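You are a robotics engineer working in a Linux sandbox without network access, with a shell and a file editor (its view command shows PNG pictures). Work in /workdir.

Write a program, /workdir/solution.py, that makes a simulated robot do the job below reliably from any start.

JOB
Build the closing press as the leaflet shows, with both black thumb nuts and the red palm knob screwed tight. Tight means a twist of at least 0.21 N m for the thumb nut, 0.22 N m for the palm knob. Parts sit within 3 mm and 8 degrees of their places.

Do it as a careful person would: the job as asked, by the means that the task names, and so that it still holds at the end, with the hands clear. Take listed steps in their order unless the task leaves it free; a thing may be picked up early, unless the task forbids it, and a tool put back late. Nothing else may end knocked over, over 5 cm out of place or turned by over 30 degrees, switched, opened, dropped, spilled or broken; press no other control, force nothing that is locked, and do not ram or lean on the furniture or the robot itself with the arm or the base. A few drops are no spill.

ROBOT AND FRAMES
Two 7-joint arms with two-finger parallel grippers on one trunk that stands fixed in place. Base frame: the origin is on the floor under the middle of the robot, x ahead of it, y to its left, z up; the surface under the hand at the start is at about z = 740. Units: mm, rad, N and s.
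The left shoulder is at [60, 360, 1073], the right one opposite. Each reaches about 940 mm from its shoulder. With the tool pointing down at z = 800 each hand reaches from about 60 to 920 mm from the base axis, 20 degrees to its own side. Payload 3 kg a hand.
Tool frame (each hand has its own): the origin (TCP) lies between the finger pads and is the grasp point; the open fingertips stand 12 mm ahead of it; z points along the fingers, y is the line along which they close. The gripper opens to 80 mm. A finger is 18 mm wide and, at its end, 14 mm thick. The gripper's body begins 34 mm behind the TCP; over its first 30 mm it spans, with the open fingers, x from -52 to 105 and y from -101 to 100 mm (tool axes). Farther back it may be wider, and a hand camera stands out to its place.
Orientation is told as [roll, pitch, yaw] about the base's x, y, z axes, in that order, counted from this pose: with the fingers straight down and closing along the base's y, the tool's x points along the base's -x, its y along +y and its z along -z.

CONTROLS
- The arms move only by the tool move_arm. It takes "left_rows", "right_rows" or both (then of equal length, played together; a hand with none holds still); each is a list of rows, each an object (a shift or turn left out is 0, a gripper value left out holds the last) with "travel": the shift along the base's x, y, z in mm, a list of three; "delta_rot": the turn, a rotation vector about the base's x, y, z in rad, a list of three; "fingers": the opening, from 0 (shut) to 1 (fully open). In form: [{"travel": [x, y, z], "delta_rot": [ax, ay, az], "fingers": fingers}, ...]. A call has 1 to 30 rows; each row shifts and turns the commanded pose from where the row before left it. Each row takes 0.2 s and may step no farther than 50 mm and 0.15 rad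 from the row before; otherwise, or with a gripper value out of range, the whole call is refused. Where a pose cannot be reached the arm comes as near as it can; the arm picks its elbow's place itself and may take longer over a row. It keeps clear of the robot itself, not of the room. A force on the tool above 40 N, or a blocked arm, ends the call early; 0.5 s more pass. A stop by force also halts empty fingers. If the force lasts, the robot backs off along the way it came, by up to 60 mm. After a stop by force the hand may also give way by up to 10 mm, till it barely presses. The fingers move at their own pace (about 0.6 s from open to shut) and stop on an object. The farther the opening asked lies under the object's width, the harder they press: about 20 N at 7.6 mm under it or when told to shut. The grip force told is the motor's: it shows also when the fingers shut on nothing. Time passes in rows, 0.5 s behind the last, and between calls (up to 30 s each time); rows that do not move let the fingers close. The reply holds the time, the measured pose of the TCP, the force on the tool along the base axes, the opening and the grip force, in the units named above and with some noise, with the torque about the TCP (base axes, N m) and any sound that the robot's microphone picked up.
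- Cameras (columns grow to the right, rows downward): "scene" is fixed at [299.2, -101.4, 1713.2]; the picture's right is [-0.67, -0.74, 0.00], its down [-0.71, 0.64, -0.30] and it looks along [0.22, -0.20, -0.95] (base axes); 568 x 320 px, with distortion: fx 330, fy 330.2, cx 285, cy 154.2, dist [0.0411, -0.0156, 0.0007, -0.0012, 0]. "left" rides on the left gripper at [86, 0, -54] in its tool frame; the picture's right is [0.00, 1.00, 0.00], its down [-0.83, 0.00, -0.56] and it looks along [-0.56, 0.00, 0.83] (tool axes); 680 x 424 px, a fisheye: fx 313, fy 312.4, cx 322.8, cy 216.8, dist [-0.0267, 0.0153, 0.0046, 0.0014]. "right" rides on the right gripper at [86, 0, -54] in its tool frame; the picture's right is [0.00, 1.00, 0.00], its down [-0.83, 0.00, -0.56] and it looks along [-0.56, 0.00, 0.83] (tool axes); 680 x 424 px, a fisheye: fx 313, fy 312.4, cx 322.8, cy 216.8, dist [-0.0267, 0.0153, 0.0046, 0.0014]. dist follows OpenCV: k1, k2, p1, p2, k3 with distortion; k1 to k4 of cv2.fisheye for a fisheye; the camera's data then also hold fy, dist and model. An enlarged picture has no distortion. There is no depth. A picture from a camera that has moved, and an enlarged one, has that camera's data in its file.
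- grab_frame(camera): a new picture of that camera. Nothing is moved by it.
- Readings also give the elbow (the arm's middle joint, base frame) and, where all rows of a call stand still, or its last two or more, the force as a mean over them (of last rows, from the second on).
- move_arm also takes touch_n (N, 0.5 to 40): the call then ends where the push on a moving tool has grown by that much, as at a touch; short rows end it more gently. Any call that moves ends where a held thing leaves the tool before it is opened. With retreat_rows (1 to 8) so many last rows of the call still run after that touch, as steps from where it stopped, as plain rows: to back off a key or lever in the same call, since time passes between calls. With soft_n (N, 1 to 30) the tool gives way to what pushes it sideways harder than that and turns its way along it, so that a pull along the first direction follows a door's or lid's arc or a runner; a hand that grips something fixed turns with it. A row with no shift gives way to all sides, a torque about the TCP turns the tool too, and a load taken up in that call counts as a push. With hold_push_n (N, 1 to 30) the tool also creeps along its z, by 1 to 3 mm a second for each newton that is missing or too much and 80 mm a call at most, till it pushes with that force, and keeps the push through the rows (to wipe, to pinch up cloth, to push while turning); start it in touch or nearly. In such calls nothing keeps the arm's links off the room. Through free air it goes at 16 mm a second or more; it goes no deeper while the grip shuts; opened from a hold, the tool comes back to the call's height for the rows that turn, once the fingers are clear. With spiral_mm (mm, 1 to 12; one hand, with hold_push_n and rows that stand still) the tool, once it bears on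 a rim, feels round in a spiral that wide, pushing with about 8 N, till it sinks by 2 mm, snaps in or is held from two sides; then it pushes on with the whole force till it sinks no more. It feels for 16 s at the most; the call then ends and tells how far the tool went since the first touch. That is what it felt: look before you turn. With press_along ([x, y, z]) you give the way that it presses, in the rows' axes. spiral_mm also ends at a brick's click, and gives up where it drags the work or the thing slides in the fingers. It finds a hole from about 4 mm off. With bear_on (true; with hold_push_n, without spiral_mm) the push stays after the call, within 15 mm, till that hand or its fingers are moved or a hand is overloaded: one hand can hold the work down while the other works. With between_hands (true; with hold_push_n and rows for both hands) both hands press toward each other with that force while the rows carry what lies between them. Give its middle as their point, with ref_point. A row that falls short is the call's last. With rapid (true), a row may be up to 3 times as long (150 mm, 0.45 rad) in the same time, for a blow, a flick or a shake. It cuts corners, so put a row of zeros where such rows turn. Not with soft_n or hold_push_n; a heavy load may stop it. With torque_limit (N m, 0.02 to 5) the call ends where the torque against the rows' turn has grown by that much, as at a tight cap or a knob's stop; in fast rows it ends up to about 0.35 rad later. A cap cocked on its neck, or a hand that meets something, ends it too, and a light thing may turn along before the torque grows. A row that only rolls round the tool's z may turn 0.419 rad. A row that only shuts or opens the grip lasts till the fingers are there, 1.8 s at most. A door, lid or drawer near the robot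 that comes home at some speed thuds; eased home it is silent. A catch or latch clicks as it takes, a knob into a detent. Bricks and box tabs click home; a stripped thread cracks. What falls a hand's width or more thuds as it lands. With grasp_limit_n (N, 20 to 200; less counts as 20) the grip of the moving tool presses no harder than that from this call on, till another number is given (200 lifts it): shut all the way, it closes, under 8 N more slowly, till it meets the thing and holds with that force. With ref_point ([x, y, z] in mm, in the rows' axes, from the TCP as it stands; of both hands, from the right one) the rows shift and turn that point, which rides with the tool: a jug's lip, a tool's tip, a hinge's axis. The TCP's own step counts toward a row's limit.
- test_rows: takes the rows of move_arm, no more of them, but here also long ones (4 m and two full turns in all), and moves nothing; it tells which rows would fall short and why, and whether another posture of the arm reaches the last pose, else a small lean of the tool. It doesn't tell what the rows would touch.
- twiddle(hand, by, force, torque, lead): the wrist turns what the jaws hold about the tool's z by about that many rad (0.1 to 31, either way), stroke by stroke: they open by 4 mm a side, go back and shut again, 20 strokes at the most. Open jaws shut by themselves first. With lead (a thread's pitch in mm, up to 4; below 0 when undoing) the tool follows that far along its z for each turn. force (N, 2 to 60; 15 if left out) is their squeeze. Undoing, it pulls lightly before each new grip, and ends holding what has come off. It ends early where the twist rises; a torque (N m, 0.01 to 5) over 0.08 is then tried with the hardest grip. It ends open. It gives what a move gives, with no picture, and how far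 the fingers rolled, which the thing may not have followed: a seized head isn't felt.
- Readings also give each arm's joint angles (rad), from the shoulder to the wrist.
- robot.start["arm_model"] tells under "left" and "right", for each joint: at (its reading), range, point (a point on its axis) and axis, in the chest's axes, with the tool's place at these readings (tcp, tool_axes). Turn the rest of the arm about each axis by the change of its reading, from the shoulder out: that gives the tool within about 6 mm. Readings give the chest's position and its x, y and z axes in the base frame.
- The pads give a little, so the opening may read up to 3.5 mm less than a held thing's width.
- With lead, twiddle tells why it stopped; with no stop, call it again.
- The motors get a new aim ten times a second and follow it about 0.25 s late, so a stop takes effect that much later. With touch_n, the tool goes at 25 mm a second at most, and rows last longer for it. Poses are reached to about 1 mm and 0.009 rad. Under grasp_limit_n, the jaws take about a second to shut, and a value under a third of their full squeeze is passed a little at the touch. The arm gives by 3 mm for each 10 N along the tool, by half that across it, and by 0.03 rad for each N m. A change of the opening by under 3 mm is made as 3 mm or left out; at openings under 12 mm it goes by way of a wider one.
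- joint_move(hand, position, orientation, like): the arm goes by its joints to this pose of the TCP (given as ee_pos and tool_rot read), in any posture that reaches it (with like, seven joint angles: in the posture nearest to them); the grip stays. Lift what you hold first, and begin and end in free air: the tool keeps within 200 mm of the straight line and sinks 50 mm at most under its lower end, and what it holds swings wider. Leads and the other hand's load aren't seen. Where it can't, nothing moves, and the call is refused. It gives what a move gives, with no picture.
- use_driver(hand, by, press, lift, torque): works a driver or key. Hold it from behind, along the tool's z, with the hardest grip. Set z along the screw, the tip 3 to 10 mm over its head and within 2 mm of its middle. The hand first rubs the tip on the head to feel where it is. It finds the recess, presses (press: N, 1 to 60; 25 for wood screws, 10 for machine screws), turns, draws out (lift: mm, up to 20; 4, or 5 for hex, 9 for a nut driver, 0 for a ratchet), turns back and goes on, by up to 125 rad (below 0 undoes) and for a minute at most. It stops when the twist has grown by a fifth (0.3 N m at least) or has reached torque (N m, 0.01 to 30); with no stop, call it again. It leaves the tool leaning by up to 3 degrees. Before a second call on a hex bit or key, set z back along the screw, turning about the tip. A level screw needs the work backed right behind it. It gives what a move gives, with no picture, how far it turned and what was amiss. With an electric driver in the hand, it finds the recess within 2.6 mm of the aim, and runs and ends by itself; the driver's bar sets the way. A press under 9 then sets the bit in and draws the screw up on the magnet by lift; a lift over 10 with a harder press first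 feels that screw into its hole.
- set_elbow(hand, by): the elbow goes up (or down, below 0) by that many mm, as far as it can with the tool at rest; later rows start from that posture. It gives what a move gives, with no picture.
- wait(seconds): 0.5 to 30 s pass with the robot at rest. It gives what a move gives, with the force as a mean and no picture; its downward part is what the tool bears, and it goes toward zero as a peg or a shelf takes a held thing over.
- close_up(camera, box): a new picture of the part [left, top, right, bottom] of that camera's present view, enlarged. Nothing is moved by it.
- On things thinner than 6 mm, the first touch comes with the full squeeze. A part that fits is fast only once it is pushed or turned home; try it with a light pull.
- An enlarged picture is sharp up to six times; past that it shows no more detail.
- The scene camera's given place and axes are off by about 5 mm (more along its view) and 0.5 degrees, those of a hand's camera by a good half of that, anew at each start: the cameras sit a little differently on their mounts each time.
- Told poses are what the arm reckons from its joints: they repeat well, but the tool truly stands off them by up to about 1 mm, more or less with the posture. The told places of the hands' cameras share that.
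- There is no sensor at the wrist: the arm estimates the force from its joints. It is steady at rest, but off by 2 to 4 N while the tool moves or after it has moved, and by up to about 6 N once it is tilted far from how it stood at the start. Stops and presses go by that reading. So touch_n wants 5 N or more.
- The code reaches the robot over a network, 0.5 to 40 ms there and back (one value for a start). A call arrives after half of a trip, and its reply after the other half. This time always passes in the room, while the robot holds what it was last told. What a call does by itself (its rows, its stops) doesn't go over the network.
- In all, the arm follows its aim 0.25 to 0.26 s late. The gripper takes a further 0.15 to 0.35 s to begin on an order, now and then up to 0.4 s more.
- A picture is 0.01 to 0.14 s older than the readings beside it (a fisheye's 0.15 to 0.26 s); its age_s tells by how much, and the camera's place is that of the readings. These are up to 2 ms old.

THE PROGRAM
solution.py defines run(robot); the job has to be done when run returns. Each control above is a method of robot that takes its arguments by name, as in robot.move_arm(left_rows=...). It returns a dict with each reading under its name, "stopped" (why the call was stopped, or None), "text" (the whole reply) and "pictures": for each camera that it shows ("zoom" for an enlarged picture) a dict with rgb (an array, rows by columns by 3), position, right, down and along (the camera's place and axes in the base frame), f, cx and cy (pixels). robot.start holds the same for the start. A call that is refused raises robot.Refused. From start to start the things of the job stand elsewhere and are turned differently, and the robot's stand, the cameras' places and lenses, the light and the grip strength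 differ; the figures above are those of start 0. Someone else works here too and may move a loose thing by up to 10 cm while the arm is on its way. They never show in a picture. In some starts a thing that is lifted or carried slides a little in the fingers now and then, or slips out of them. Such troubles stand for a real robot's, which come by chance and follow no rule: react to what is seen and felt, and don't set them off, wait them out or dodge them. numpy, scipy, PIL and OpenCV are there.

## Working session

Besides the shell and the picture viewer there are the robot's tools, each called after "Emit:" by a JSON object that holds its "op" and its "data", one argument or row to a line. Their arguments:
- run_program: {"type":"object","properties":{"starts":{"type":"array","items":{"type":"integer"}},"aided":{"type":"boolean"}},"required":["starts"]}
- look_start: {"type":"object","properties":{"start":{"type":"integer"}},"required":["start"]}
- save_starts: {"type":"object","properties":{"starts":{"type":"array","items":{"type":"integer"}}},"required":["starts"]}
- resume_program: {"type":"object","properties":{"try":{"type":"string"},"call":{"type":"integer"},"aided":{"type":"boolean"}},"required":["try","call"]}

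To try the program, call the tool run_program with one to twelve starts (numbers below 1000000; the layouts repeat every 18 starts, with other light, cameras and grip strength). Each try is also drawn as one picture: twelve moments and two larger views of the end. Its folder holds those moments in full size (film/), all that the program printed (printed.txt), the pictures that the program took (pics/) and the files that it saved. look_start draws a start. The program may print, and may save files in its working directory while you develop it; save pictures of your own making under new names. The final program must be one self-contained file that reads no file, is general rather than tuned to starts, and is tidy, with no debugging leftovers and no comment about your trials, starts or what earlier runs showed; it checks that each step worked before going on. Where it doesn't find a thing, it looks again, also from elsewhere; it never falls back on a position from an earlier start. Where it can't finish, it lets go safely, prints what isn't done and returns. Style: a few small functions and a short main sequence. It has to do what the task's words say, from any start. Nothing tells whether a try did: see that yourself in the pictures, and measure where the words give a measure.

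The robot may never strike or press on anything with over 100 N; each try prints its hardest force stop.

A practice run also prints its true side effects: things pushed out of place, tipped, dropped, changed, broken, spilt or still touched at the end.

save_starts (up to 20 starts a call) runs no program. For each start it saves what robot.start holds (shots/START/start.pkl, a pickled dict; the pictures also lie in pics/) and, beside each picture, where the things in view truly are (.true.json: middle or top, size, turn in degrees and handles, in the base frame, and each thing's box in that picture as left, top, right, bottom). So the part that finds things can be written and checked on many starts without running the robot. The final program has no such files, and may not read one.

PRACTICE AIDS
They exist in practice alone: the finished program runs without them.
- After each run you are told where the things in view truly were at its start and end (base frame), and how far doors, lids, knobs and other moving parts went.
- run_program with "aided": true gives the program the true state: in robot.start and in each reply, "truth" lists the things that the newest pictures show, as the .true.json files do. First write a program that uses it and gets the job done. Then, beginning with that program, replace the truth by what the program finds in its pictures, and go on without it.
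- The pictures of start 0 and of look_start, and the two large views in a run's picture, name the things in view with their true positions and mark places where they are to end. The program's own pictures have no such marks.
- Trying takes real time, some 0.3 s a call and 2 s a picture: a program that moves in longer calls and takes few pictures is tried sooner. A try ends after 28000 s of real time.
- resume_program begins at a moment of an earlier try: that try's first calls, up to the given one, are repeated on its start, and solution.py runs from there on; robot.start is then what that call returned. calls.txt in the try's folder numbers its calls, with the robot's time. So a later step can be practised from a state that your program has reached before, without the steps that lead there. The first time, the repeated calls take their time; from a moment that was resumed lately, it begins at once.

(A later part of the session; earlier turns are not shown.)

```bash
cd /workdir && for s in 0 3 8 9 15; do echo == $s; cat runs/021_start$s/log.txt | cut -c1-260 | tail -70; done
```

```text
== 0
SNAP upright [26, 27, 28] [551.4703322803877, -492.4610989100976, 739.9542503167767, 0.15619295663472393]
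 >plan t109 #62 (((upturned thumb nut [ 551.47 -492.46  739.95    0.16])) fallen thumb nut [ 530.   -530.    740.      1.57])
 <plan None cpu 0.0
 >plan t109 #62 (((upturned thumb nut [ 551.47 -492.46  739.95    0.16])) fallen thumb nut [ 620.   -530.    740.      4.71])
 <plan None cpu 0.0
 >plan t109 #62 (((upturned thumb nut [ 551.47 -492.46  739.95    0.16])) fallen thumb nut [ 575.   -515.    740.      3.14])
 <plan None cpu 0.0
 >plan t109 #62 (((upturned thumb nut [ 551.47 -492.46  739.95    0.16])) fallen thumb nut [ 620.   -350.    740.      3.14])
 <plan None cpu 0.0
NO TURN upturned thumb nut
HARNESS no turn
 >put_back t109 #62 ()
 >plan t109 #62 (((thumb nut [ 591.29 -574.05  739.94   -0.19])) thumb nut [ 695.24 -346.48  751.98    1.18])
 <plan ((thumb nut [ 591.29 -574.05  739.94   -0.19]) Grip(29,3.0,0.0,0.00) [ 591.29 -574.05  754.94    0.85    0.  ] [ 695.24 -346.48  766.98    0.7     0.  ]) cpu 1.6
 >take t109 #63 ((thumb nut [ 591.29 -574.05  739.94   -0.19]) Grip(29,3.0,0.0,0.00) [ 591.29 -574.05  754.94    0.85    0.  ])
   #64 t113 move_8 -> [ 591.5 -573.5  935.2] rot[0.01 0.   0.85] F[-0.  1. -1.] T[-0.09  0.05  0.2 ] op38.4 gf0 el[ 207. -417. 1359.]  {"right joints allow a turn about the tool's z of": [3.84, -2.443]}
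   #66 t115 move_6 -> [ 591.4 -573.8  785.6] rot[0.01 0.   0.85] F[-1.  1.  1.] T[ 0.05 -0.05  0.1 ] op38.4 gf0 el[ 279. -451. 1297.]  {"right joints allow a turn about the tool's z of": [4.014, -3.142]}
  meas f018 thumb nut v29-30 [ 591.88 -573.11  739.94   -0.2 ] d [ 0.59  0.95 -0.   -0.52] q [0.94 0.79] 
   #68 t116 move_3 -> [ 591.7 -573.1  785.7] rot[0.01 0.   0.85] F[-1.  0. -0.] T[ 0.11 -0.06  0.07] op38.4 gf0 el[ 280. -450. 1297.]  {"right joints allow a turn about the tool's z of": [4.014, -3.142]}
   #69 t119 move_10{'touch_n': 10} -> [ 591.8 -573.   754.4] rot[0.01 0.   0.85] F[ 1. -1. -2.] T[0.03 0.15 0.17] op38.4 gf0 el[ 295. -457. 1279.]  {"right joints allow a turn about the tool's z of": [4.014, -3.142]}
   #70 t120 move_1{'grasp_limit_n': 60} -> [ 591.7 -573.1  754.4] rot[ 0.   -0.01  0.85] F[ 2.  0. -1.] T[0.   0.31 0.2 ] op28.9 gf20 el[ 294. -458. 1279.]  {"right joints allow a turn about the tool's z of": [4.014, -3.142]}
  held h000 thumb nut 28.9
   #72 t122 move_10 -> [ 592.1 -573.   926.2] rot[0.   0.   0.85] F[-1. -1. -0.] T[ 0.14 -0.08  0.25] op0.0 gf14 el[ 210. -422. 1357.] stopped in row 8 (right hand): the held thing left the tool; the commanded pose is now the measured one {"right joints allow 
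  held h001 thumb nut 0.0
 FAILED take the thumb nut is not in the fingers
HARNESS the thumb nut is not in the fingers
 >put_back t122 #73 ()
   #74 t123 move_1{'grasp_limit_n': 60} -> [ 592.1 -572.9  926.6] rot[0.   0.   0.85] F[-1. -1. -1.] T[ 0.15 -0.11  0.22] op10.1 gf0 el[ 210. -422. 1357.]  {"right joints allow a turn about the tool's z of": [3.84, -2.967]}
 >survey t123 #74 ()
   #75 t124 move_3 -> [ 592.  -573.   934.9] rot[0.   0.   0.85] F[ 1.  1. -2.] T[-0.02  0.    0.16] op10.1 gf0 el[ 206. -420. 1359.]  {"right joints allow a turn about the tool's z of": [3.84, -2.443]}
   #76 t126 move_9 -> [ 383.8 -505.3 1049. ] rot[-0.  0.  0.] F[ 1. -1.  0.] T[0.05 0.09 0.08] op10.1 gf0 el[ -33. -312. 1382.]  {"right joints allow a turn about the tool's z of": [3.491, -4.189]}
   #77 t127 joint0{'position': [384.2, -505.0, 1049.1], 'orientation': [0, 0, 0], 'like': [-0.463, -0.583, 0.04, 2.691, 0.026, 1.033, -0.442]} -> [ 383.9 -505.4 1049.1] rot[-0.  0.  0.] F[ 2. -1. -0.] T[0.06 0.1  0.08] op10.1 gf0 el[ -33. -312. 1382.]  
   #78 t130 move_12 -> [ 510.  -669.8  985.5] rot[0.   0.3  1.15] F[1. 1. 0.] T[-0.06  0.13  0.03] op10.1 gf0 el[ 157. -414. 1380.]  {"right joints allow a turn about the tool's z of": [3.491, -2.094]}
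   #80 t132 move_7 -> [ 670.7 -620.   985.3] rot[0.   0.3  1.15] F[ 0. -2. -2.] T[ 0.34 -0.03  0.03] op10.1 gf0 el[ 260. -427. 1322.]  {"right joints allow a turn about the tool's z of": [4.014, -2.443]}
   #82 t134 move_8 -> [ 436.6 -570.6  985. ] rot[0.   0.3  1.15] F[-1.  0.  1.] T[ 0.13 -0.22  0.04] op10.1 gf0 el[  71. -370. 1399.]  {"right joints allow a turn about the tool's z of": [3.491, -2.443]}
   #84 t136 move_4 -> [ 382.  -520.2  984.7] rot[0.   0.3  1.15] F[ 2. -0. -0.] T[ 0.22  0.16 -0.01] op10.1 gf0 el[   4. -344. 1394.]  {"right joints allow a turn about the tool's z of": [4.363, -2.967]}
   #86 t138 move_9 -> [ 643.  -471.1  984.8] rot[0.   0.3  1.16] F[-1.  2. -1.] T[ 0.04 -0.11  0.13] op10.1 gf0 el[ 224. -385. 1354.]  {"right joints allow a turn about the tool's z of": [3.142, -2.618]}
   #88 t140 move_4 -> [ 586.7 -420.5  984.9] rot[0.   0.3  1.16] F[-0.  0. -1.] T[ 0.16 -0.1   0.02] op10.1 gf0 el[ 178. -368. 1378.]  {"right joints allow a turn about the tool's z of": [2.967, -2.618]}
   #90 t142 move_8 -> [ 382.8 -371.3  985.1] rot[0.01 0.3  1.15] F[ 1.  2. -1.] T[-0.12  0.03  0.19] op10.1 gf0 el[ -21. -338. 1389.]  {"right joints allow a turn about the tool's z of": [4.014, -3.316]}
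   #92 t143 move_6 -> [ 530.6 -320.3  984.8] rot[0.01 0.3  1.15] F[-1. -0. -1.] T[ 0.16 -0.16  0.3 ] op10.1 gf0 el[ 135. -346. 1391.]  {"right joints allow a turn about the tool's z of": [2.793, -2.793]}
   #94 t145 move_6 -> [ 669.5 -271.   984.7] rot[0.01 0.3  1.15] F[-1. -0.  1.] T[ 0.11 -0.14  0.09] op10.1 gf0 el[ 257. -342. 1333.]  {"right joints allow a turn about the tool's z of": [2.967, -2.967]}
   #96 t148 move_9 -> [ 433.7 -220.   985.2] rot[0.01 0.3  1.15] F[1. 0. 0.] T[0.1  0.18 0.12] op10.1 gf0 el[  67. -330. 1398.]  {"right joints allow a turn about the tool's z of": [2.793, -2.967]}
   #98 t149 move_4 -> [ 385.6 -171.   985.3] rot[-0.    0.3   1.15] F[0. 1. 0.] T[-0.01 -0.12  0.02] op10.1 gf0 el[  40. -328. 1397.]  {"right joints allow a turn about the tool's z of": [3.491, -3.142]}
   #100 t151 move_9 -> [ 644.  -120.   985.3] rot[0.   0.3  1.15] F[ 1.  0. -1.] T[0.05 0.1  0.17] op10.1 gf0 el[ 271. -299. 1314.]  {"right joints allow a turn about the tool's z of": [2.793, -3.316]}
   #102 t153 move_5 -> [572.6 -69.9 984.8] rot[0.   0.3  1.15] F[ 0.  2. -0.] T[-0.01 -0.13  0.13] op10.1 gf0 el[ 237. -290. 1338.]  {"right joints allow a turn about the tool's z of": [2.618, -3.665]}
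   #104 t155 move_8 -> [347.1 -20.7 985.5] rot[0.   0.3  1.15] F[ 2.  1. -2.] T[-0.04  0.21  0.07] op10.1 gf0 el[  99. -300. 1392.]  {"right joints allow a turn about the tool's z of": [2.269, -3.316]}
   #106 t157 move_7 -> [521.6  29.2 984.7] rot[0.   0.3  1.15] F[ 0. -0. -1.] T[0.12 0.03 0.07] op10.1 gf0 el[ 244. -261. 1324.]  {"right joints allow a turn about the tool's z of": [2.443, -3.665]}
   #108 t159 move_6 -> [636.3  79.5 985.2] rot[0.   0.3  1.15] F[ 1. -0. -1.] T[ 0.16  0.13 -0.07] op10.1 gf0 el[ 310. -187. 1194.]  {"right joints allow a turn about the tool's z of": [2.443, -3.316]}
  fit f019 base v31-46 [ 544.82 -341.35  739.88    1.57] d [ 0.04 -0.83 -0.12 -1.04] q 0.45
  fit f020 ram plate v31-46 [ 674.8  -394.65  739.96    1.18] d [ 0.01 -0.13 -0.04  0.16] q 0.29
  fit f021 punch v31-46 [ 431.58 -240.86  740.03   -0.13] d [-0.2  -0.35  0.03 -7.28] q 0.46
  fit f022 lock nest v31-46 [ 606.62 -120.64  740.      1.47] d [-0.17 -0.12 -0.   -1.52] q 0.31
  fit f023 lock nest v31-46 [ 375.28 -212.66  739.99    1.33] d [ 0.5  -0.15 -0.01  1.45] q 0.20
  fit f024 die block v31-46 [ 427.62 -335.34  739.95    1.59] d [-1.17  1.18 -0.05  0.6 ] q 0.29
  fit f025 keeper bar v31-46 [ 452.75 -504.36  739.94    1.01] d [ 1.97  0.16 -0.06 -1.19] q 0.31
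  fit f026 palm knob v31-46 [ 480.2  -594.3   739.92   -0.09] d [-0.59 -1.78 -0.08 -5.07] q 0.41
  fit f027 stop collar v31-46 [448.17 -56.31 739.99   0.  ] d [ 0.39 -0.79 -0.01  0.11] q 0.27
  fit f028 return spring v31-46 [ 367.61 -536.14  740.03    0.18] d [-0.17 -0.62  0.03 10.44] q 0.31
  fit f029 thumb nut v31-46 [ 550.75 -492.55  739.88    0.18] d [-1.03 -0.04 -0.12 10.15] q 0.41
  fit f030 return spring v31-46 [ 671.75 -557.37  739.99   -0.  ] d [-0.03  0.14 -0.01 -0.02] q 0.24
  fit f031 stop collar v31-46 [ 702.71 -220.95  739.97    0.26] d [-1.07  0.57 -0.03 14.63] q 0.17
  fit f032 thumb nut v31-46 [ 590.29 -573.76  739.89    0.14] d [-0.49  0.76 -0.11  7.76] q 0.28
  fit f033 punch v31-46 [ 643.45 -129.61  739.95   -0.38] d [ -0.33   0.91  -0.05 -21.92] q 0.37
  fit f034 locating pin v31-46 [ 377.11 -469.1   739.94    0.32] d [ 0.32 -0.59 -0.06 18.33] q 0.57
 >identify t159 #109 (locating pin [ 361.78 -259.52  740.      0.  ])
   #110 t192 move_12 -> [ 348.5 -194.3 1004.7] rot[0.   0.3  1.77] F[ 1.  2. -1.] T[-0.03  0.09 -0.07] op10.1 gf0 el[ -50. -348. 1380.]  {"right joints allow a turn about the tool's z of": [4.014, -2.793]}
  fit f035 locating pin v47-47 [ 362.62 -259.66  740.     -0.13] d [-0.16 -0.14 -0.   -7.32] q 0.97
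 <identify (locating pin [ 362.62 -259.66  740.     -0.13]) cpu 0.2
 loose ((ram plate [ 674.8  -394.65  739.96    1.18]) (punch [ 431.58 -240.86  740.03   -0.13]) (lock nest [ 606.62 -120.64  740.      1.47]) (lock nest [ 375.28 -212.66  739.99    1.33]) (die block [ 427.62 -335.34  739.95    1.59]) (keeper bar [ 452.75 -504.
 missing ()
== 3
   #152 t280 move_6 -> [ 344.4 -471.   785.8] rot[0.01 0.   2.8 ] F[-1. -1.  1.] T[ 0.06 -0.17 -0.04] op38.0 gf0 el[ 190. -373. 1372.]  {"right joints allow a turn about the tool's z of": [6.109, -1.222], 'stops so far': '1, the hardest at 40 N'}
  meas f036 thumb nut v53-54 [ 344.15 -469.72  739.98    0.12] d [-0.37  0.92  0.02 -0.59] q [0.9  0.82] 
   #154 t282 move_3 -> [ 343.5 -470.3  786. ] rot[0.01 0.   2.8 ] F[ 0. -0.  0.] T[ 0.07 -0.05  0.03] op38.0 gf0 el[ 189. -373. 1373.]  {"right joints allow a turn about the tool's z of": [6.109, -1.222], 'stops so far': '1, the hardest at 40 N'}
   #155 t284 move_10{'touch_n': 10} -> [ 344.5 -469.8  754.7] rot[0.01 0.   2.8 ] F[ 0.  0. -1.] T[ 0.06  0.01 -0.15] op38.0 gf0 el[ 224. -412. 1351.]  {"right joints allow a turn about the tool's z of": [6.283, -1.396], 'stops so far': '1, the hardest at 40 N
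   #156 t285 move_1{'grasp_limit_n': 60} -> [ 344.2 -469.7  754.5] rot[ 0.01 -0.    2.8 ] F[ 0. -0. -0.] T[-0.02 -0.02 -0.15] op27.5 gf29 el[ 224. -411. 1351.]  {"right joints allow a turn about the tool's z of": [6.283, -1.396], 'stops so far': '1, the hardes
  held h004 thumb nut 27.5
   #158 t288 move_10 -> [ 343.9 -470.2  934.3] rot[ 0.01 -0.    2.8 ] F[ 1. -0. -1.] T[ 0.01  0.06 -0.18] op27.5 gf30 el[ -48. -392. 1380.]  {"right joints allow a turn about the tool's z of": [5.934, -1.222], 'stops so far': '1, the hardest at 40 N'}
  held h005 thumb nut 27.5
 <take Grip(29,2.5,-0.0,0.00) cpu 0.3
 >set_down t288 #159 ([ 644.1  -285.95  766.98    0.4     0.  ])
   #160 t289 move_3 -> [ 344.  -470.2  934.3] rot[ 0.01 -0.    2.8 ] F[ 1. -0. -1.] T[ 0.01  0.07 -0.19] op27.5 gf29 el[ -48. -392. 1380.]  {"right joints allow a turn about the tool's z of": [5.934, -1.222], 'stops so far': '1, the hardest at 40 N'}
   #161 t295 move_27 -> [ 644.5 -285.7  786.6] rot[0.01 0.   0.4 ] F[ 2.  0. -1.] T[-0.1   0.01 -0.19] op27.5 gf29 el[ 301. -320. 1290.]  {"right joints allow a turn about the tool's z of": [2.967, -4.014], 'stops so far': '1, the hardest at 40 N'}
   #162 t298 move_16{'touch_n': 7} -> [ 644.4 -285.9  766.2] rot[0.01 0.   0.4 ] F[ 1. -1.  0.] T[ 0.14  0.05 -0.06] op27.5 gf29 el[ 311. -319. 1278.] stopped in row 13 (right hand): the force on the tool changed by as much as was asked; the commanded pose now
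   #163 t299 move_1{'grasp_limit_n': 60} -> [ 644.4 -286.   766.2] rot[0.01 0.   0.4 ] F[ 1. -1.  0.] T[ 0.17  0.04 -0.05] op38.5 gf0 el[ 311. -319. 1278.]  {"right joints allow a turn about the tool's z of": [2.967, -4.014], 'stops so far': '1, the hardest at
   #164 t301 move_6 -> [ 644.3 -285.6  796. ] rot[0.01 0.   0.4 ] F[ 1. -0. -3.] T[ 0.13 -0.03 -0.13] op38.5 gf0 el[ 296. -321. 1295.]  {"right joints allow a turn about the tool's z of": [2.967, -4.014], 'stops so far': '1, the hardest at 40 N'}
   #165 t303 move_8 -> [ 644.4 -285.8  934.8] rot[0.01 0.   0.4 ] F[ 1.  0. -2.] T[-0.05  0.03 -0.17] op38.5 gf0 el[ 228. -334. 1352.]  {"right joints allow a turn about the tool's z of": [2.443, -3.491], 'stops so far': '1, the hardest at 40 N'}
PERCHED ram plate [ 644.1  -285.95  751.98    1.51]
 >survey t303 #165 ()
   #166 t304 move_3 -> [ 644.4 -285.8  934.6] rot[0.01 0.   0.4 ] F[ 1.  0. -2.] T[-0.05  0.01 -0.19] op38.5 gf0 el[ 228. -334. 1352.]  {"right joints allow a turn about the tool's z of": [2.443, -3.491], 'stops so far': '1, the hardest at 40 N'}
   #167 t306 move_10 -> [ 402.6 -417.3 1014.7] rot[0. 0. 0.] F[1. 0. 0.] T[ 0.06  0.08 -0.18] op38.5 gf0 el[ -41. -374. 1383.]  {"right joints allow a turn about the tool's z of": [3.142, -4.363], 'stops so far': '1, the hardest at 40 N'}
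   #168 t308 joint0{'position': [402.5, -417.4, 1014.7], 'orientation': [0, 0, 0], 'like': [-0.208, -0.56, 0.042, 2.77, 0.028, 0.934, -0.188]} -> [ 402.5 -417.5 1014.9] rot[0. 0. 0.] F[ 1.  0. -0.] T[ 0.08 -0.03 -0.15] op38.5 gf0 el[ -36. -338. 1385.]  {'stops
   #169 t312 move_17 -> [ 489.3 -633.4  985. ] rot[-0.   0.3  1.8] F[ 1.  1. -1.] T[-0.14  0.03 -0.12] op38.5 gf0 el[ 108. -398. 1394.]  {"right joints allow a turn about the tool's z of": [4.014, -1.571], 'stops so far': '1, the hardest at 40 N'}
   #171 t313 move_7 -> [ 650.7 -583.2  985.1] rot[0.  0.3 1.8] F[ 1. -2. -1.] T[ 0.05  0.01 -0.13] op38.5 gf0 el[ 222. -395. 1354.]  {"right joints allow a turn about the tool's z of": [4.712, -1.745], 'stops so far': '1, the hardest at 40 N'}
   #173 t316 move_8 -> [ 419.7 -533.2  984.2] rot[-0.01  0.3   1.8 ] F[ 3. -1. -0.] T[ 0.    0.26 -0.12] op38.5 gf0 el[   8. -373. 1395.]  {"right joints allow a turn about the tool's z of": [5.061, -2.269], 'stops so far': '1, the hardest at 40 N'}
   #175 t317 move_4 -> [ 389.3 -483.8  985.2] rot[-0.01  0.3   1.8 ] F[ 2. -2. -1.] T[ 0.13  0.18 -0.04] op38.5 gf0 el[ -40. -363. 1384.]  {"right joints allow a turn about the tool's z of": [4.887, -2.269], 'stops so far': '1, the hardest at 40 N'}
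   #177 t319 move_9 -> [ 625.9 -433.   984.5] rot[-0.    0.3   1.81] F[ 2. -1. -0.] T[-0.08  0.03 -0.19] op38.5 gf0 el[ 184. -365. 1375.]  {"right joints allow a turn about the tool's z of": [3.665, -2.094], 'stops so far': '1, the hardest at 40 N'}
   #179 t321 move_4 -> [ 573.2 -383.2  985.3] rot[-0.01  0.3   1.8 ] F[ 2.  0. -1.] T[-0.1   0.08 -0.14] op38.5 gf0 el[ 140. -358. 1390.]  {"right joints allow a turn about the tool's z of": [3.491, -2.094], 'stops so far': '1, the hardest at 40 N'}
   #181 t323 move_7 -> [ 382.1 -333.5  985.1] rot[-0.01  0.3   1.8 ] F[ 1. -1. -0.] T[-0.01 -0.04 -0.12] op38.5 gf0 el[ -49. -375. 1381.]  {"right joints allow a turn about the tool's z of": [4.538, -2.793], 'stops so far': '1, the hardest at 40 N'}
   #183 t324 move_6 -> [ 517.7 -282.9  985. ] rot[-0.01  0.3   1.8 ] F[ 2.  0. -1.] T[-0.03  0.    0.03] op38.5 gf0 el[ 102. -346. 1397.]  {"right joints allow a turn about the tool's z of": [3.316, -2.269], 'stops so far': '1, the hardest at 40 N'}
< truncated lines 102-249 >
...[-0.22 -0.17 -0.01] op39.8 gf0 el[ 269. -461. 1303.]  {"right joints allow a turn about the tool's z of": [4.014, -2.269]}
   #87 t147 move_8 -> [ 430.8 -656.1  985.5] rot[0.01 0.3  1.15] F[-3.  3.  0.] T[-0.29 -0.16  0.02] op39.8 gf0 el[  97. -389. 1396.]  {"right joints allow a turn about the tool's z of": [3.491, -2.094]}
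   #89 t149 move_4 -> [ 376.9 -606.2  985.4] rot[0.   0.3  1.15] F[-2.  2.  1.] T[-0.27 -0.3  -0.1 ] op39.8 gf0 el[  36. -353. 1399.]  {"right joints allow a turn about the tool's z of": [4.538, -2.618]}
   #91 t151 move_9 -> [ 634.5 -556.3  985.3] rot[0.01 0.3  1.15] F[-2.  4.  0.] T[-0.39 -0.08  0.06] op39.8 gf0 el[ 224. -409. 1351.]  {"right joints allow a turn about the tool's z of": [3.316, -2.443]}
   #93 t152 move_4 -> [ 573.6 -506.8  984.9] rot[0.   0.3  1.15] F[-1.  4.  1.] T[-0.28  0.08 -0.14] op39.8 gf0 el[ 171. -385. 1379.]  {"right joints allow a turn about the tool's z of": [3.142, -2.443]}
   #95 t155 move_8 -> [ 367.9 -456.3  985.1] rot[0.   0.3  1.15] F[0. 1. 0.] T[-0.13  0.01 -0.17] op39.8 gf0 el[ -29. -322. 1385.]  {"right joints allow a turn about the tool's z of": [4.189, -3.142]}
   #97 t157 move_7 -> [ 527.5 -406.5  985. ] rot[0.   0.3  1.15] F[-1.  2. -1.] T[-0.22 -0.02  0.03] op39.8 gf0 el[ 126. -357. 1393.]  {"right joints allow a turn about the tool's z of": [2.967, -2.618]}
   #99 t158 move_6 -> [ 663.3 -356.   984.7] rot[0.   0.3  1.15] F[-1.  2.  1.] T[-0.15  0.01 -0.1 ] op39.8 gf0 el[ 242. -368. 1344.]  {"right joints allow a turn about the tool's z of": [2.967, -3.142]}
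   #101 t161 move_8 -> [ 452.7 -306.4  984.9] rot[0.   0.3  1.15] F[-2.  3.  0.] T[-0.25 -0.27  0.01] op39.8 gf0 el[  61. -330. 1398.]  {"right joints allow a turn about the tool's z of": [3.84, -2.793]}
   #103 t162 move_4 -> [ 401.4 -256.6  985.4] rot[0.   0.3  1.15] F[-3.  1. -1.] T[-0.25 -0.14 -0.13] op39.8 gf0 el[  17. -324. 1395.]  {"right joints allow a turn about the tool's z of": [3.84, -2.967]}
   #105 t164 move_9 -> [ 638.4 -206.5  985. ] rot[0.   0.3  1.15] F[-3.  2.  2.] T[-0.35 -0.34 -0.11] op39.8 gf0 el[ 249. -335. 1338.]  {"right joints allow a turn about the tool's z of": [2.793, -3.316]}
   #107 t166 move_5 -> [ 566.3 -156.   985.1] rot[0.   0.3  1.15] F[-0.  2.  1.] T[-0.22 -0.09 -0.02] op39.8 gf0 el[ 207. -323. 1362.]  {"right joints allow a turn about the tool's z of": [2.618, -3.491]}
   #109 t168 move_8 -> [ 340.9 -106.4  985.1] rot[0.   0.3  1.15] F[-3.  2.  1.] T[-0.28 -0.08 -0.13] op39.8 gf0 el[  28. -314. 1395.]  {"right joints allow a turn about the tool's z of": [3.316, -3.316]}
   #111 t170 move_7 -> [515.3 -56.2 985. ] rot[0.   0.3  1.15] F[-3.  2.  1.] T[-0.19 -0.35 -0.06] op39.8 gf0 el[ 210. -302. 1357.]  {"right joints allow a turn about the tool's z of": [2.443, -3.665]}
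   #113 t172 move_6 -> [661.9  -6.2 985. ] rot[0.   0.3  1.15] F[-2.  2.  1.] T[-0.16  0.01  0.05] op39.8 gf0 el[ 315. -247. 1242.]  {"right joints allow a turn about the tool's z of": [2.618, -3.316]}
  fit f019 base v31-46 [ 539.04 -427.33  739.88    1.5 ] d [ 0.15 -0.98 -0.12  0.14] q 0.58
  fit f020 ram plate v31-46 [ 679.54 -507.1   740.      1.66] d [ 0.65 -0.75 -0.    0.08] q 0.38
  fit f021 punch v31-46 [ 403.89 -313.91  740.01    0.21] d [ 0.   -0.56  0.01 11.79] q 0.56
  fit f022 lock nest v31-46 [ 493.36 -683.63  739.99    1.64] d [-0.52 -0.28 -0.01  2.02] q 0.38
  fit f023 die block v31-46 [ 421.57 -413.35  739.99    1.85] d [ 0.68 -1.   -0.01 -0.48] q 0.33
  fit f024 lock nest v31-46 [ 709.61 -248.33  740.01    2.82] d [0.72 0.02 0.01 1.1 ] q 0.35
  fit f025 palm knob v31-46 [ 691.17 -710.44  740.06   -0.01] d [ 1.28  0.91  0.06 -0.55] q 0.45
  fit f026 punch v31-46 [ 597.8  -603.7   739.94    0.26] d [-0.09 -0.35 -0.06 14.68] q 0.54
  fit f027 stop collar v31-46 [ 596.79 -272.47  739.98    0.05] d [-1.1  -0.12 -0.02  2.68] q 0.28
  fit f028 stop collar v31-46 [ 614.57 -169.21  740.02    0.  ] d [-0.32  0.14  0.02  0.03] q 0.40
  fit f029 return spring v31-46 [ 364.9  -627.43  740.03    0.28] d [ 0.01 -0.08  0.03 15.78] q 0.23
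  fit f030 thumb nut v31-46 [ 402.28 -695.77  739.95    0.09] d [ 0.39 -0.42 -0.05  5.23] q 0.47
  fit f031 return spring v31-46 [ 506.99 -750.05  740.     -0.  ] d [ 0.1   0.3  -0.   -0.02] q 0.31
  fit f032 locating pin v31-46 [ 532.45 -276.18  739.89    0.24] d [-1.44 -0.83 -0.11 13.67] q 0.54
  fit f033 locating pin v31-46 [ 533.03 -185.3   739.96   -0.36] d [  0.14  -0.95  -0.04 -20.78] q 0.39
 >identify t172 #114 (keeper bar [ 487.89 -614.35  740.      2.83])
   #115 t206 move_17 -> [ 528.1 -562.8 1004.3] rot[0.   0.29 0.92] F[-2.  4.  0.] T[-0.31 -0.05 -0.03] op39.8 gf0 el[ 144. -389. 1387.]  {"right joints allow a turn about the tool's z of": [2.967, -2.443]}
  fit f034 keeper bar v47-47 [ 487.12 -611.05  740.      2.83] d [-0.77 -0.7   0.    2.87] q 0.56
 <identify (keeper bar [ 487.12 -611.05  740.      2.83]) cpu 0.2
 loose ((ram plate [ 679.54 -507.1   740.      1.66]) (punch [ 403.89 -313.91  740.01    0.21]) (lock nest [ 493.36 -683.63  739.99    1.64]) (die block [ 421.57 -413.35  739.99    1.85]) (lock nest [ 709.61 -248.33  740.01    2.82]) (palm knob [ 691.17 -710.4
 missing (thumb nut)
== 15
 <plan None cpu 0.0
 >plan t107 #60 (((upturned thumb nut [ 586.19 -511.66  739.95    0.17])) fallen thumb nut [ 695.   -515.    740.      1.57])
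 <plan None cpu 0.0
 >plan t107 #60 (((upturned thumb nut [ 586.19 -511.66  739.95    0.17])) fallen thumb nut [ 695.   -515.    740.      3.14])
 <plan None cpu 0.0
NO TURN upturned thumb nut
HARNESS no turn
 >put_back t107 #60 ()
 >plan t107 #60 (((thumb nut [ 730.5  -563.92  739.93    0.08])) thumb nut [ 684.81 -320.72  752.01    1.79])
 <plan ((thumb nut [ 730.5  -563.92  739.93    0.08]) Grip(29,3.0,0.0,0.00) [ 730.5  -563.92  754.93    0.85    0.  ] [ 684.81 -320.72  767.01    1.3     0.  ]) cpu 1.0
 >take t107 #61 ((thumb nut [ 730.5  -563.92  739.93    0.08]) Grip(29,3.0,0.0,0.00) [ 730.5  -563.92  754.93    0.85    0.  ])
   #62 t111 move_8 -> [ 730.1 -563.7  934.5] rot[ 0.   -0.    0.85] F[-0.  0.  1.] T[-0.12  0.01  0.03] op38.4 gf0 el[ 292. -446. 1286.]  {"right joints allow a turn about the tool's z of": [3.491, -2.793]}
   #64 t112 move_6 -> [ 730.4 -563.2  785.9] rot[ 0.   -0.    0.85] F[-0.  0.  1.] T[-0.04 -0.09 -0.03] op38.4 gf0 el[ 334. -460. 1219.]  {"right joints allow a turn about the tool's z of": [3.665, -2.967]}
  meas f018 thumb nut v28-29 [ 730.86 -563.07  739.94    0.08] d [0.36 0.85 0.01 0.02] q [0.91 0.8 ] 
   #66 t114 move_3 -> [ 731.7 -562.9  785.9] rot[ 0.   -0.    0.84] F[-1. -0.  0.] T[-0.09 -0.11 -0.07] op38.4 gf0 el[ 335. -460. 1218.]  {"right joints allow a turn about the tool's z of": [3.665, -2.967]}
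   #67 t116 move_10{'touch_n': 10} -> [ 731.2 -563.6  754.1] rot[ 0.   -0.    0.84] F[-1.  1.  2.] T[-0.2  -0.05  0.02] op38.4 gf0 el[ 343. -463. 1199.]  {"right joints allow a turn about the tool's z of": [3.665, -2.967]}
   #68 t117 move_1{'grasp_limit_n': 60} -> [ 731.6 -563.3  754.3] rot[ 0.   -0.    0.84] F[-1.  1.  2.] T[-0.22 -0.1  -0.02] op27.8 gf40 el[ 343. -463. 1199.]  {"right joints allow a turn about the tool's z of": [3.665, -2.967]}
  held h000 thumb nut 27.8
   #70 t120 move_10 -> [ 731.5 -562.8  934.9] rot[ 0.   -0.    0.84] F[-1.  1.  1.] T[-0.17 -0.01  0.06] op27.8 gf39 el[ 293. -446. 1285.]  {"right joints allow a turn about the tool's z of": [3.491, -2.793]}
  held h001 thumb nut 27.8
 <take Grip(29,2.4,0.3,0.00) cpu 0.3
 >set_down t120 #71 ([ 684.81 -320.72  767.01    1.3     0.  ])
   #72 t121 move_3 -> [ 731.5 -562.8  934.8] rot[ 0.   -0.    0.84] F[-1.  1.  1.] T[-0.17  0.    0.06] op27.8 gf39 el[ 293. -446. 1285.]  {"right joints allow a turn about the tool's z of": [3.491, -2.793]}
   #73 t125 move_18 -> [ 685.5 -320.6  787. ] rot[0.  0.  1.3] F[-1. -0.  2.] T[ 0.05 -0.07  0.13] op27.8 gf39 el[ 321. -382. 1268.]  {"right joints allow a turn about the tool's z of": [3.84, -2.967]}
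   #74 t128 move_16{'touch_n': 7} -> [ 685.9 -320.9  766.2] rot[0.  0.  1.3] F[-1.  0.  2.] T[ 0.11 -0.18  0.3 ] op27.8 gf39 el[ 330. -382. 1255.] stopped in row 13 (right hand): the force on the tool changed by as much as was asked; the commanded pose now lie
   #75 t129 move_1{'grasp_limit_n': 60} -> [ 685.9 -320.9  766.2] rot[0.  0.  1.3] F[-1.  0.  2.] T[ 0.11 -0.18  0.31] op38.9 gf0 el[ 330. -382. 1255.]  {"right joints allow a turn about the tool's z of": [3.84, -2.967]}
   #76 t131 move_6 -> [ 684.8 -321.   796. ] rot[0.  0.  1.3] F[-0.  0.  1.] T[-0.01 -0.14 -0.07] op38.9 gf0 el[ 317. -382. 1273.]  {"right joints allow a turn about the tool's z of": [3.84, -2.967]}
   #77 t133 move_8 -> [ 684.7 -321.1  934.5] rot[0.  0.  1.3] F[-1.  1.  0.] T[-0.13 -0.1   0.04] op38.9 gf0 el[ 258. -377. 1332.]  {"right joints allow a turn about the tool's z of": [3.84, -2.967]}
PERCHED ram plate [ 684.81 -320.72  752.01    1.79]
 >survey t133 #77 ()
   #78 t134 move_3 -> [ 684.8 -321.1  934.4] rot[0.  0.  1.3] F[-1.  1.  0.] T[-0.13 -0.11  0.04] op38.9 gf0 el[ 258. -377. 1332.]  {"right joints allow a turn about the tool's z of": [3.84, -2.967]}
   #79 t137 move_13 -> [ 365.9 -565.6 1087.6] rot[-0. -0.  0.] F[-1.  2.  1.] T[-0.27  0.07  0.01] op38.9 gf0 el[ -25. -302. 1383.]  {"right joints allow a turn about the tool's z of": [3.665, -4.014]}
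   #80 t138 joint0{'position': [366.2, -565.5, 1087.2], 'orientation': [0, 0, 0], 'like': [-0.597, -0.572, 0.005, 2.583, 0.003, 1.131, -0.593]} -> [ 366.1 -565.3 1087.8] rot[-0. -0.  0.] F[-1.  2.  1.] T[-0.28  0.09  0.01] op38.9 gf0 el[ -25. -302. 1383.]  
   #81 t141 move_12 -> [ 558.3 -670.1  984.7] rot[-0.    0.3   1.15] F[-2. -1.  2.] T[-0.05 -0.15  0.1 ] op38.9 gf0 el[ 189. -428. 1365.]  {"right joints allow a turn about the tool's z of": [3.491, -2.269]}
   #83 t143 move_7 -> [ 720.6 -620.1  984.4] rot[0.   0.31 1.15] F[-2.  1.  0.] T[-0.2  -0.15 -0.02] op38.9 gf0 el[ 295. -440. 1285.]  {"right joints allow a turn about the tool's z of": [3.84, -2.443]}
   #85 t145 move_8 -> [ 486.8 -570.8  984.3] rot[0.   0.31 1.15] F[-0.  0.  2.] T[-0.03 -0.13 -0.01] op38.9 gf0 el[ 114. -381. 1394.]  {"right joints allow a turn about the tool's z of": [3.316, -2.269]}
   #87 t146 move_4 -> [ 432.  -520.2  984.4] rot[0.   0.3  1.15] F[-1. -1.  1.] T[ 0.1  -0.15 -0.01] op38.9 gf0 el[  54. -353. 1399.]  {"right joints allow a turn about the tool's z of": [4.363, -2.443]}
   #89 t149 move_9 -> [ 690.4 -470.6  984. ] rot[-0.    0.3   1.15] F[-1. -1.  1.] T[-0.09 -0.23  0.01] op38.9 gf0 el[ 260. -393. 1329.]  {"right joints allow a turn about the tool's z of": [3.316, -2.793]}
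   #91 t150 move_5 -> [ 627.  -420.2  984.8] rot[-0.    0.3   1.15] F[ 0. -1.  1.] T[-0.01 -0.05  0.11] op38.9 gf0 el[ 210. -375. 1363.]  {"right joints allow a turn about the tool's z of": [3.142, -2.618]}
   #93 t152 move_8 -> [ 397.1 -371.   984.4] rot[-0.    0.3   1.15] F[ 0. -0.  2.] T[-0.03 -0.08  0.17] op38.9 gf0 el[  -5. -333. 1392.]  {"right joints allow a turn about the tool's z of": [4.014, -3.316]}
   #95 t154 move_7 -> [ 565.3 -320.6  984.5] rot[-0.    0.3   1.15] F[-0.  0.  1.] T[-0.18 -0.1   0.04] op38.9 gf0 el[ 165. -350. 1382.]  {"right joints allow a turn about the tool's z of": [2.793, -2.793]}
   #97 t156 move_7 -> [ 718.4 -270.4  984.7] rot[-0.    0.3   1.15] F[-1.  0.  1.] T[-0.24 -0.06  0.15] op38.9 gf0 el[ 295. -341. 1300.]  {"right joints allow a turn about the tool's z of": [2.967, -2.967]}
   #99 t159 move_9 -> [ 481.2 -221.1  984.8] rot[-0.    0.3   1.15] F[ 0. -0.  1.] T[ 0.06  0.03 -0.07] op38.9 gf0 el[ 110. -329. 1394.]  {"right joints allow a turn about the tool's z of": [2.618, -2.967]}
   #101 t160 move_4 -> [ 435.7 -170.3  985.2] rot[-0.    0.3   1.15] F[-1.  0.  1.] T[ 0.05 -0.2   0.07] op38.9 gf0 el[  86. -322. 1396.]  {"right joints allow a turn about the tool's z of": [2.618, -3.142]}
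   #103 t162 move_9 -> [ 693.7 -120.8  984.3] rot[-0.    0.3   1.15] F[-2.  0.  0.] T[-0.19 -0.22  0.04] op38.9 gf0 el[ 307. -295. 1276.]  {"right joints allow a turn about the tool's z of": [2.793, -3.316]}
   #105 t164 move_5 -> [622.2 -70.6 985.6] rot[-0.    0.3   1.15] F[-1. -0.  1.] T[-0.02 -0.15  0.01] op38.9 gf0 el[ 272. -288. 1310.]  {"right joints allow a turn about the tool's z of": [2.618, -3.491]}
   #107 t166 move_8 -> [396.5 -19.8 984.4] rot[-0.    0.3   1.15] F[-2. -1.  2.] T[ 0.02 -0.26  0.08] op38.9 gf0 el[ 137. -294. 1383.]  {"right joints allow a turn about the tool's z of": [2.269, -3.316]}
   #109 t168 move_6 -> [545.7  29.5 985.3] rot[-0.    0.3   1.15] F[-1.  1. -0.] T[-0.35 -0.13  0.18] op38.9 gf0 el[ 257. -256. 1312.]  {"right joints allow a turn about the tool's z of": [2.443, -3.665]}
   #111 t169 move_5 -> [637.8  79.3 985.7] rot[-0.    0.3   1.15] F[-2.  0.  1.] T[-0.16 -0.19  0.15] op38.9 gf0 el[ 310. -186. 1191.]  {"right joints allow a turn about the tool's z of": [2.443, -3.316]}
  fit f019 base v30-45 [ 594.69 -341.11  739.87    1.57] d [ 0.2  -0.78 -0.13 -0.94] q 0.45
  fit f020 punch v30-45 [ 510.87 -280.32  740.     -0.19] d [  0.38   0.    -0.   -10.93] q 0.59
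  fit f021 lock nest v30-45 [ 460.64 -228.55  739.97    2.27] d [ 0.15 -1.22 -0.03 -1.79] q 0.30
  fit f022 ram plate v30-45 [ 695.92 -371.65  740.      1.79] d [-0.57  0.67 -0.   -0.78] q 0.25
  fit f023 lock nest v30-45 [548.42 -74.69 739.99   2.75] d [-0.07 -0.37 -0.01 -2.58] q 0.28
  fit f024 die block v30-45 [ 463.58 -338.98  740.      3.1 ] d [ 1.09 -0.65 -0.    0.08] q 0.27
  fit f025 punch v30-45 [ 416.6  -236.32  740.01   -0.16] d [ 0.1  -1.    0.01 -8.96] q 0.51
  fit f026 stop collar v30-45 [ 635.36 -127.79  739.96   -0.  ] d [-0.13 -0.46 -0.04 -0.13] q 0.22
  fit f027 keeper bar v30-45 [ 514.39 -494.82  739.95    0.61] d [ 0.9  -0.49 -0.05  5.53] q 0.26
  fit f028 stop collar v30-45 [ 690.71 -108.43  739.99   -0.  ] d [-0.78 -0.1  -0.01 -0.  ] q 0.23
  fit f029 palm knob v30-45 [ 411.75 -532.18  740.01    0.  ] d [-0.75 -1.86  0.01  0.28] q 0.44
  fit f030 return spring v30-45 [ 502.74 -618.58  740.     -0.02] d [ 0.25 -0.25  0.   -1.42] q 0.25
  fit f031 thumb nut v30-45 [ 585.81 -511.54  739.89   -0.18] d [ -0.68  -0.21  -0.11 -10.29] q 0.38
  fit f032 return spring v30-45 [ 796.13 -342.58  739.99   -0.  ] d [ 0.64 -0.26 -0.01 -0.03] q 0.20
  fit f033 locating pin v30-45 [ 577.52 -197.52  739.85   -0.39] d [ -0.97  -0.19  -0.15 -22.56] q 0.48
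  fit f034 locating pin v30-45 [ 646.18 -167.84  739.88    0.35] d [-0.31  0.49 -0.12 20.25] q 0.36
 >identify t169 #112 (fallen thumb nut [ 649.49 -299.33  740.      3.3 ])
   #113 t202 move_10 -> [ 649.8 -233.6 1005.9] rot[-0.    0.3   1.55] F[-0. -0.  1.] T[-0.05 -0.02  0.05] op38.9 gf0 el[ 230. -344. 1352.]  {"right joints allow a turn about the tool's z of": [3.142, -2.967]}
 <identify None cpu 0.1
 loose ((punch [ 510.87 -280.32  740.     -0.19]) (lock nest [ 460.64 -228.55  739.97    2.27]) (ram plate [ 695.92 -371.65  740.      1.79]) (lock nest [548.42 -74.69 739.99   2.75]) (die block [ 463.58 -338.98  740.      3.1 ]) (punch [ 416.6  -236.32  740.0
 missing (thumb nut)
```

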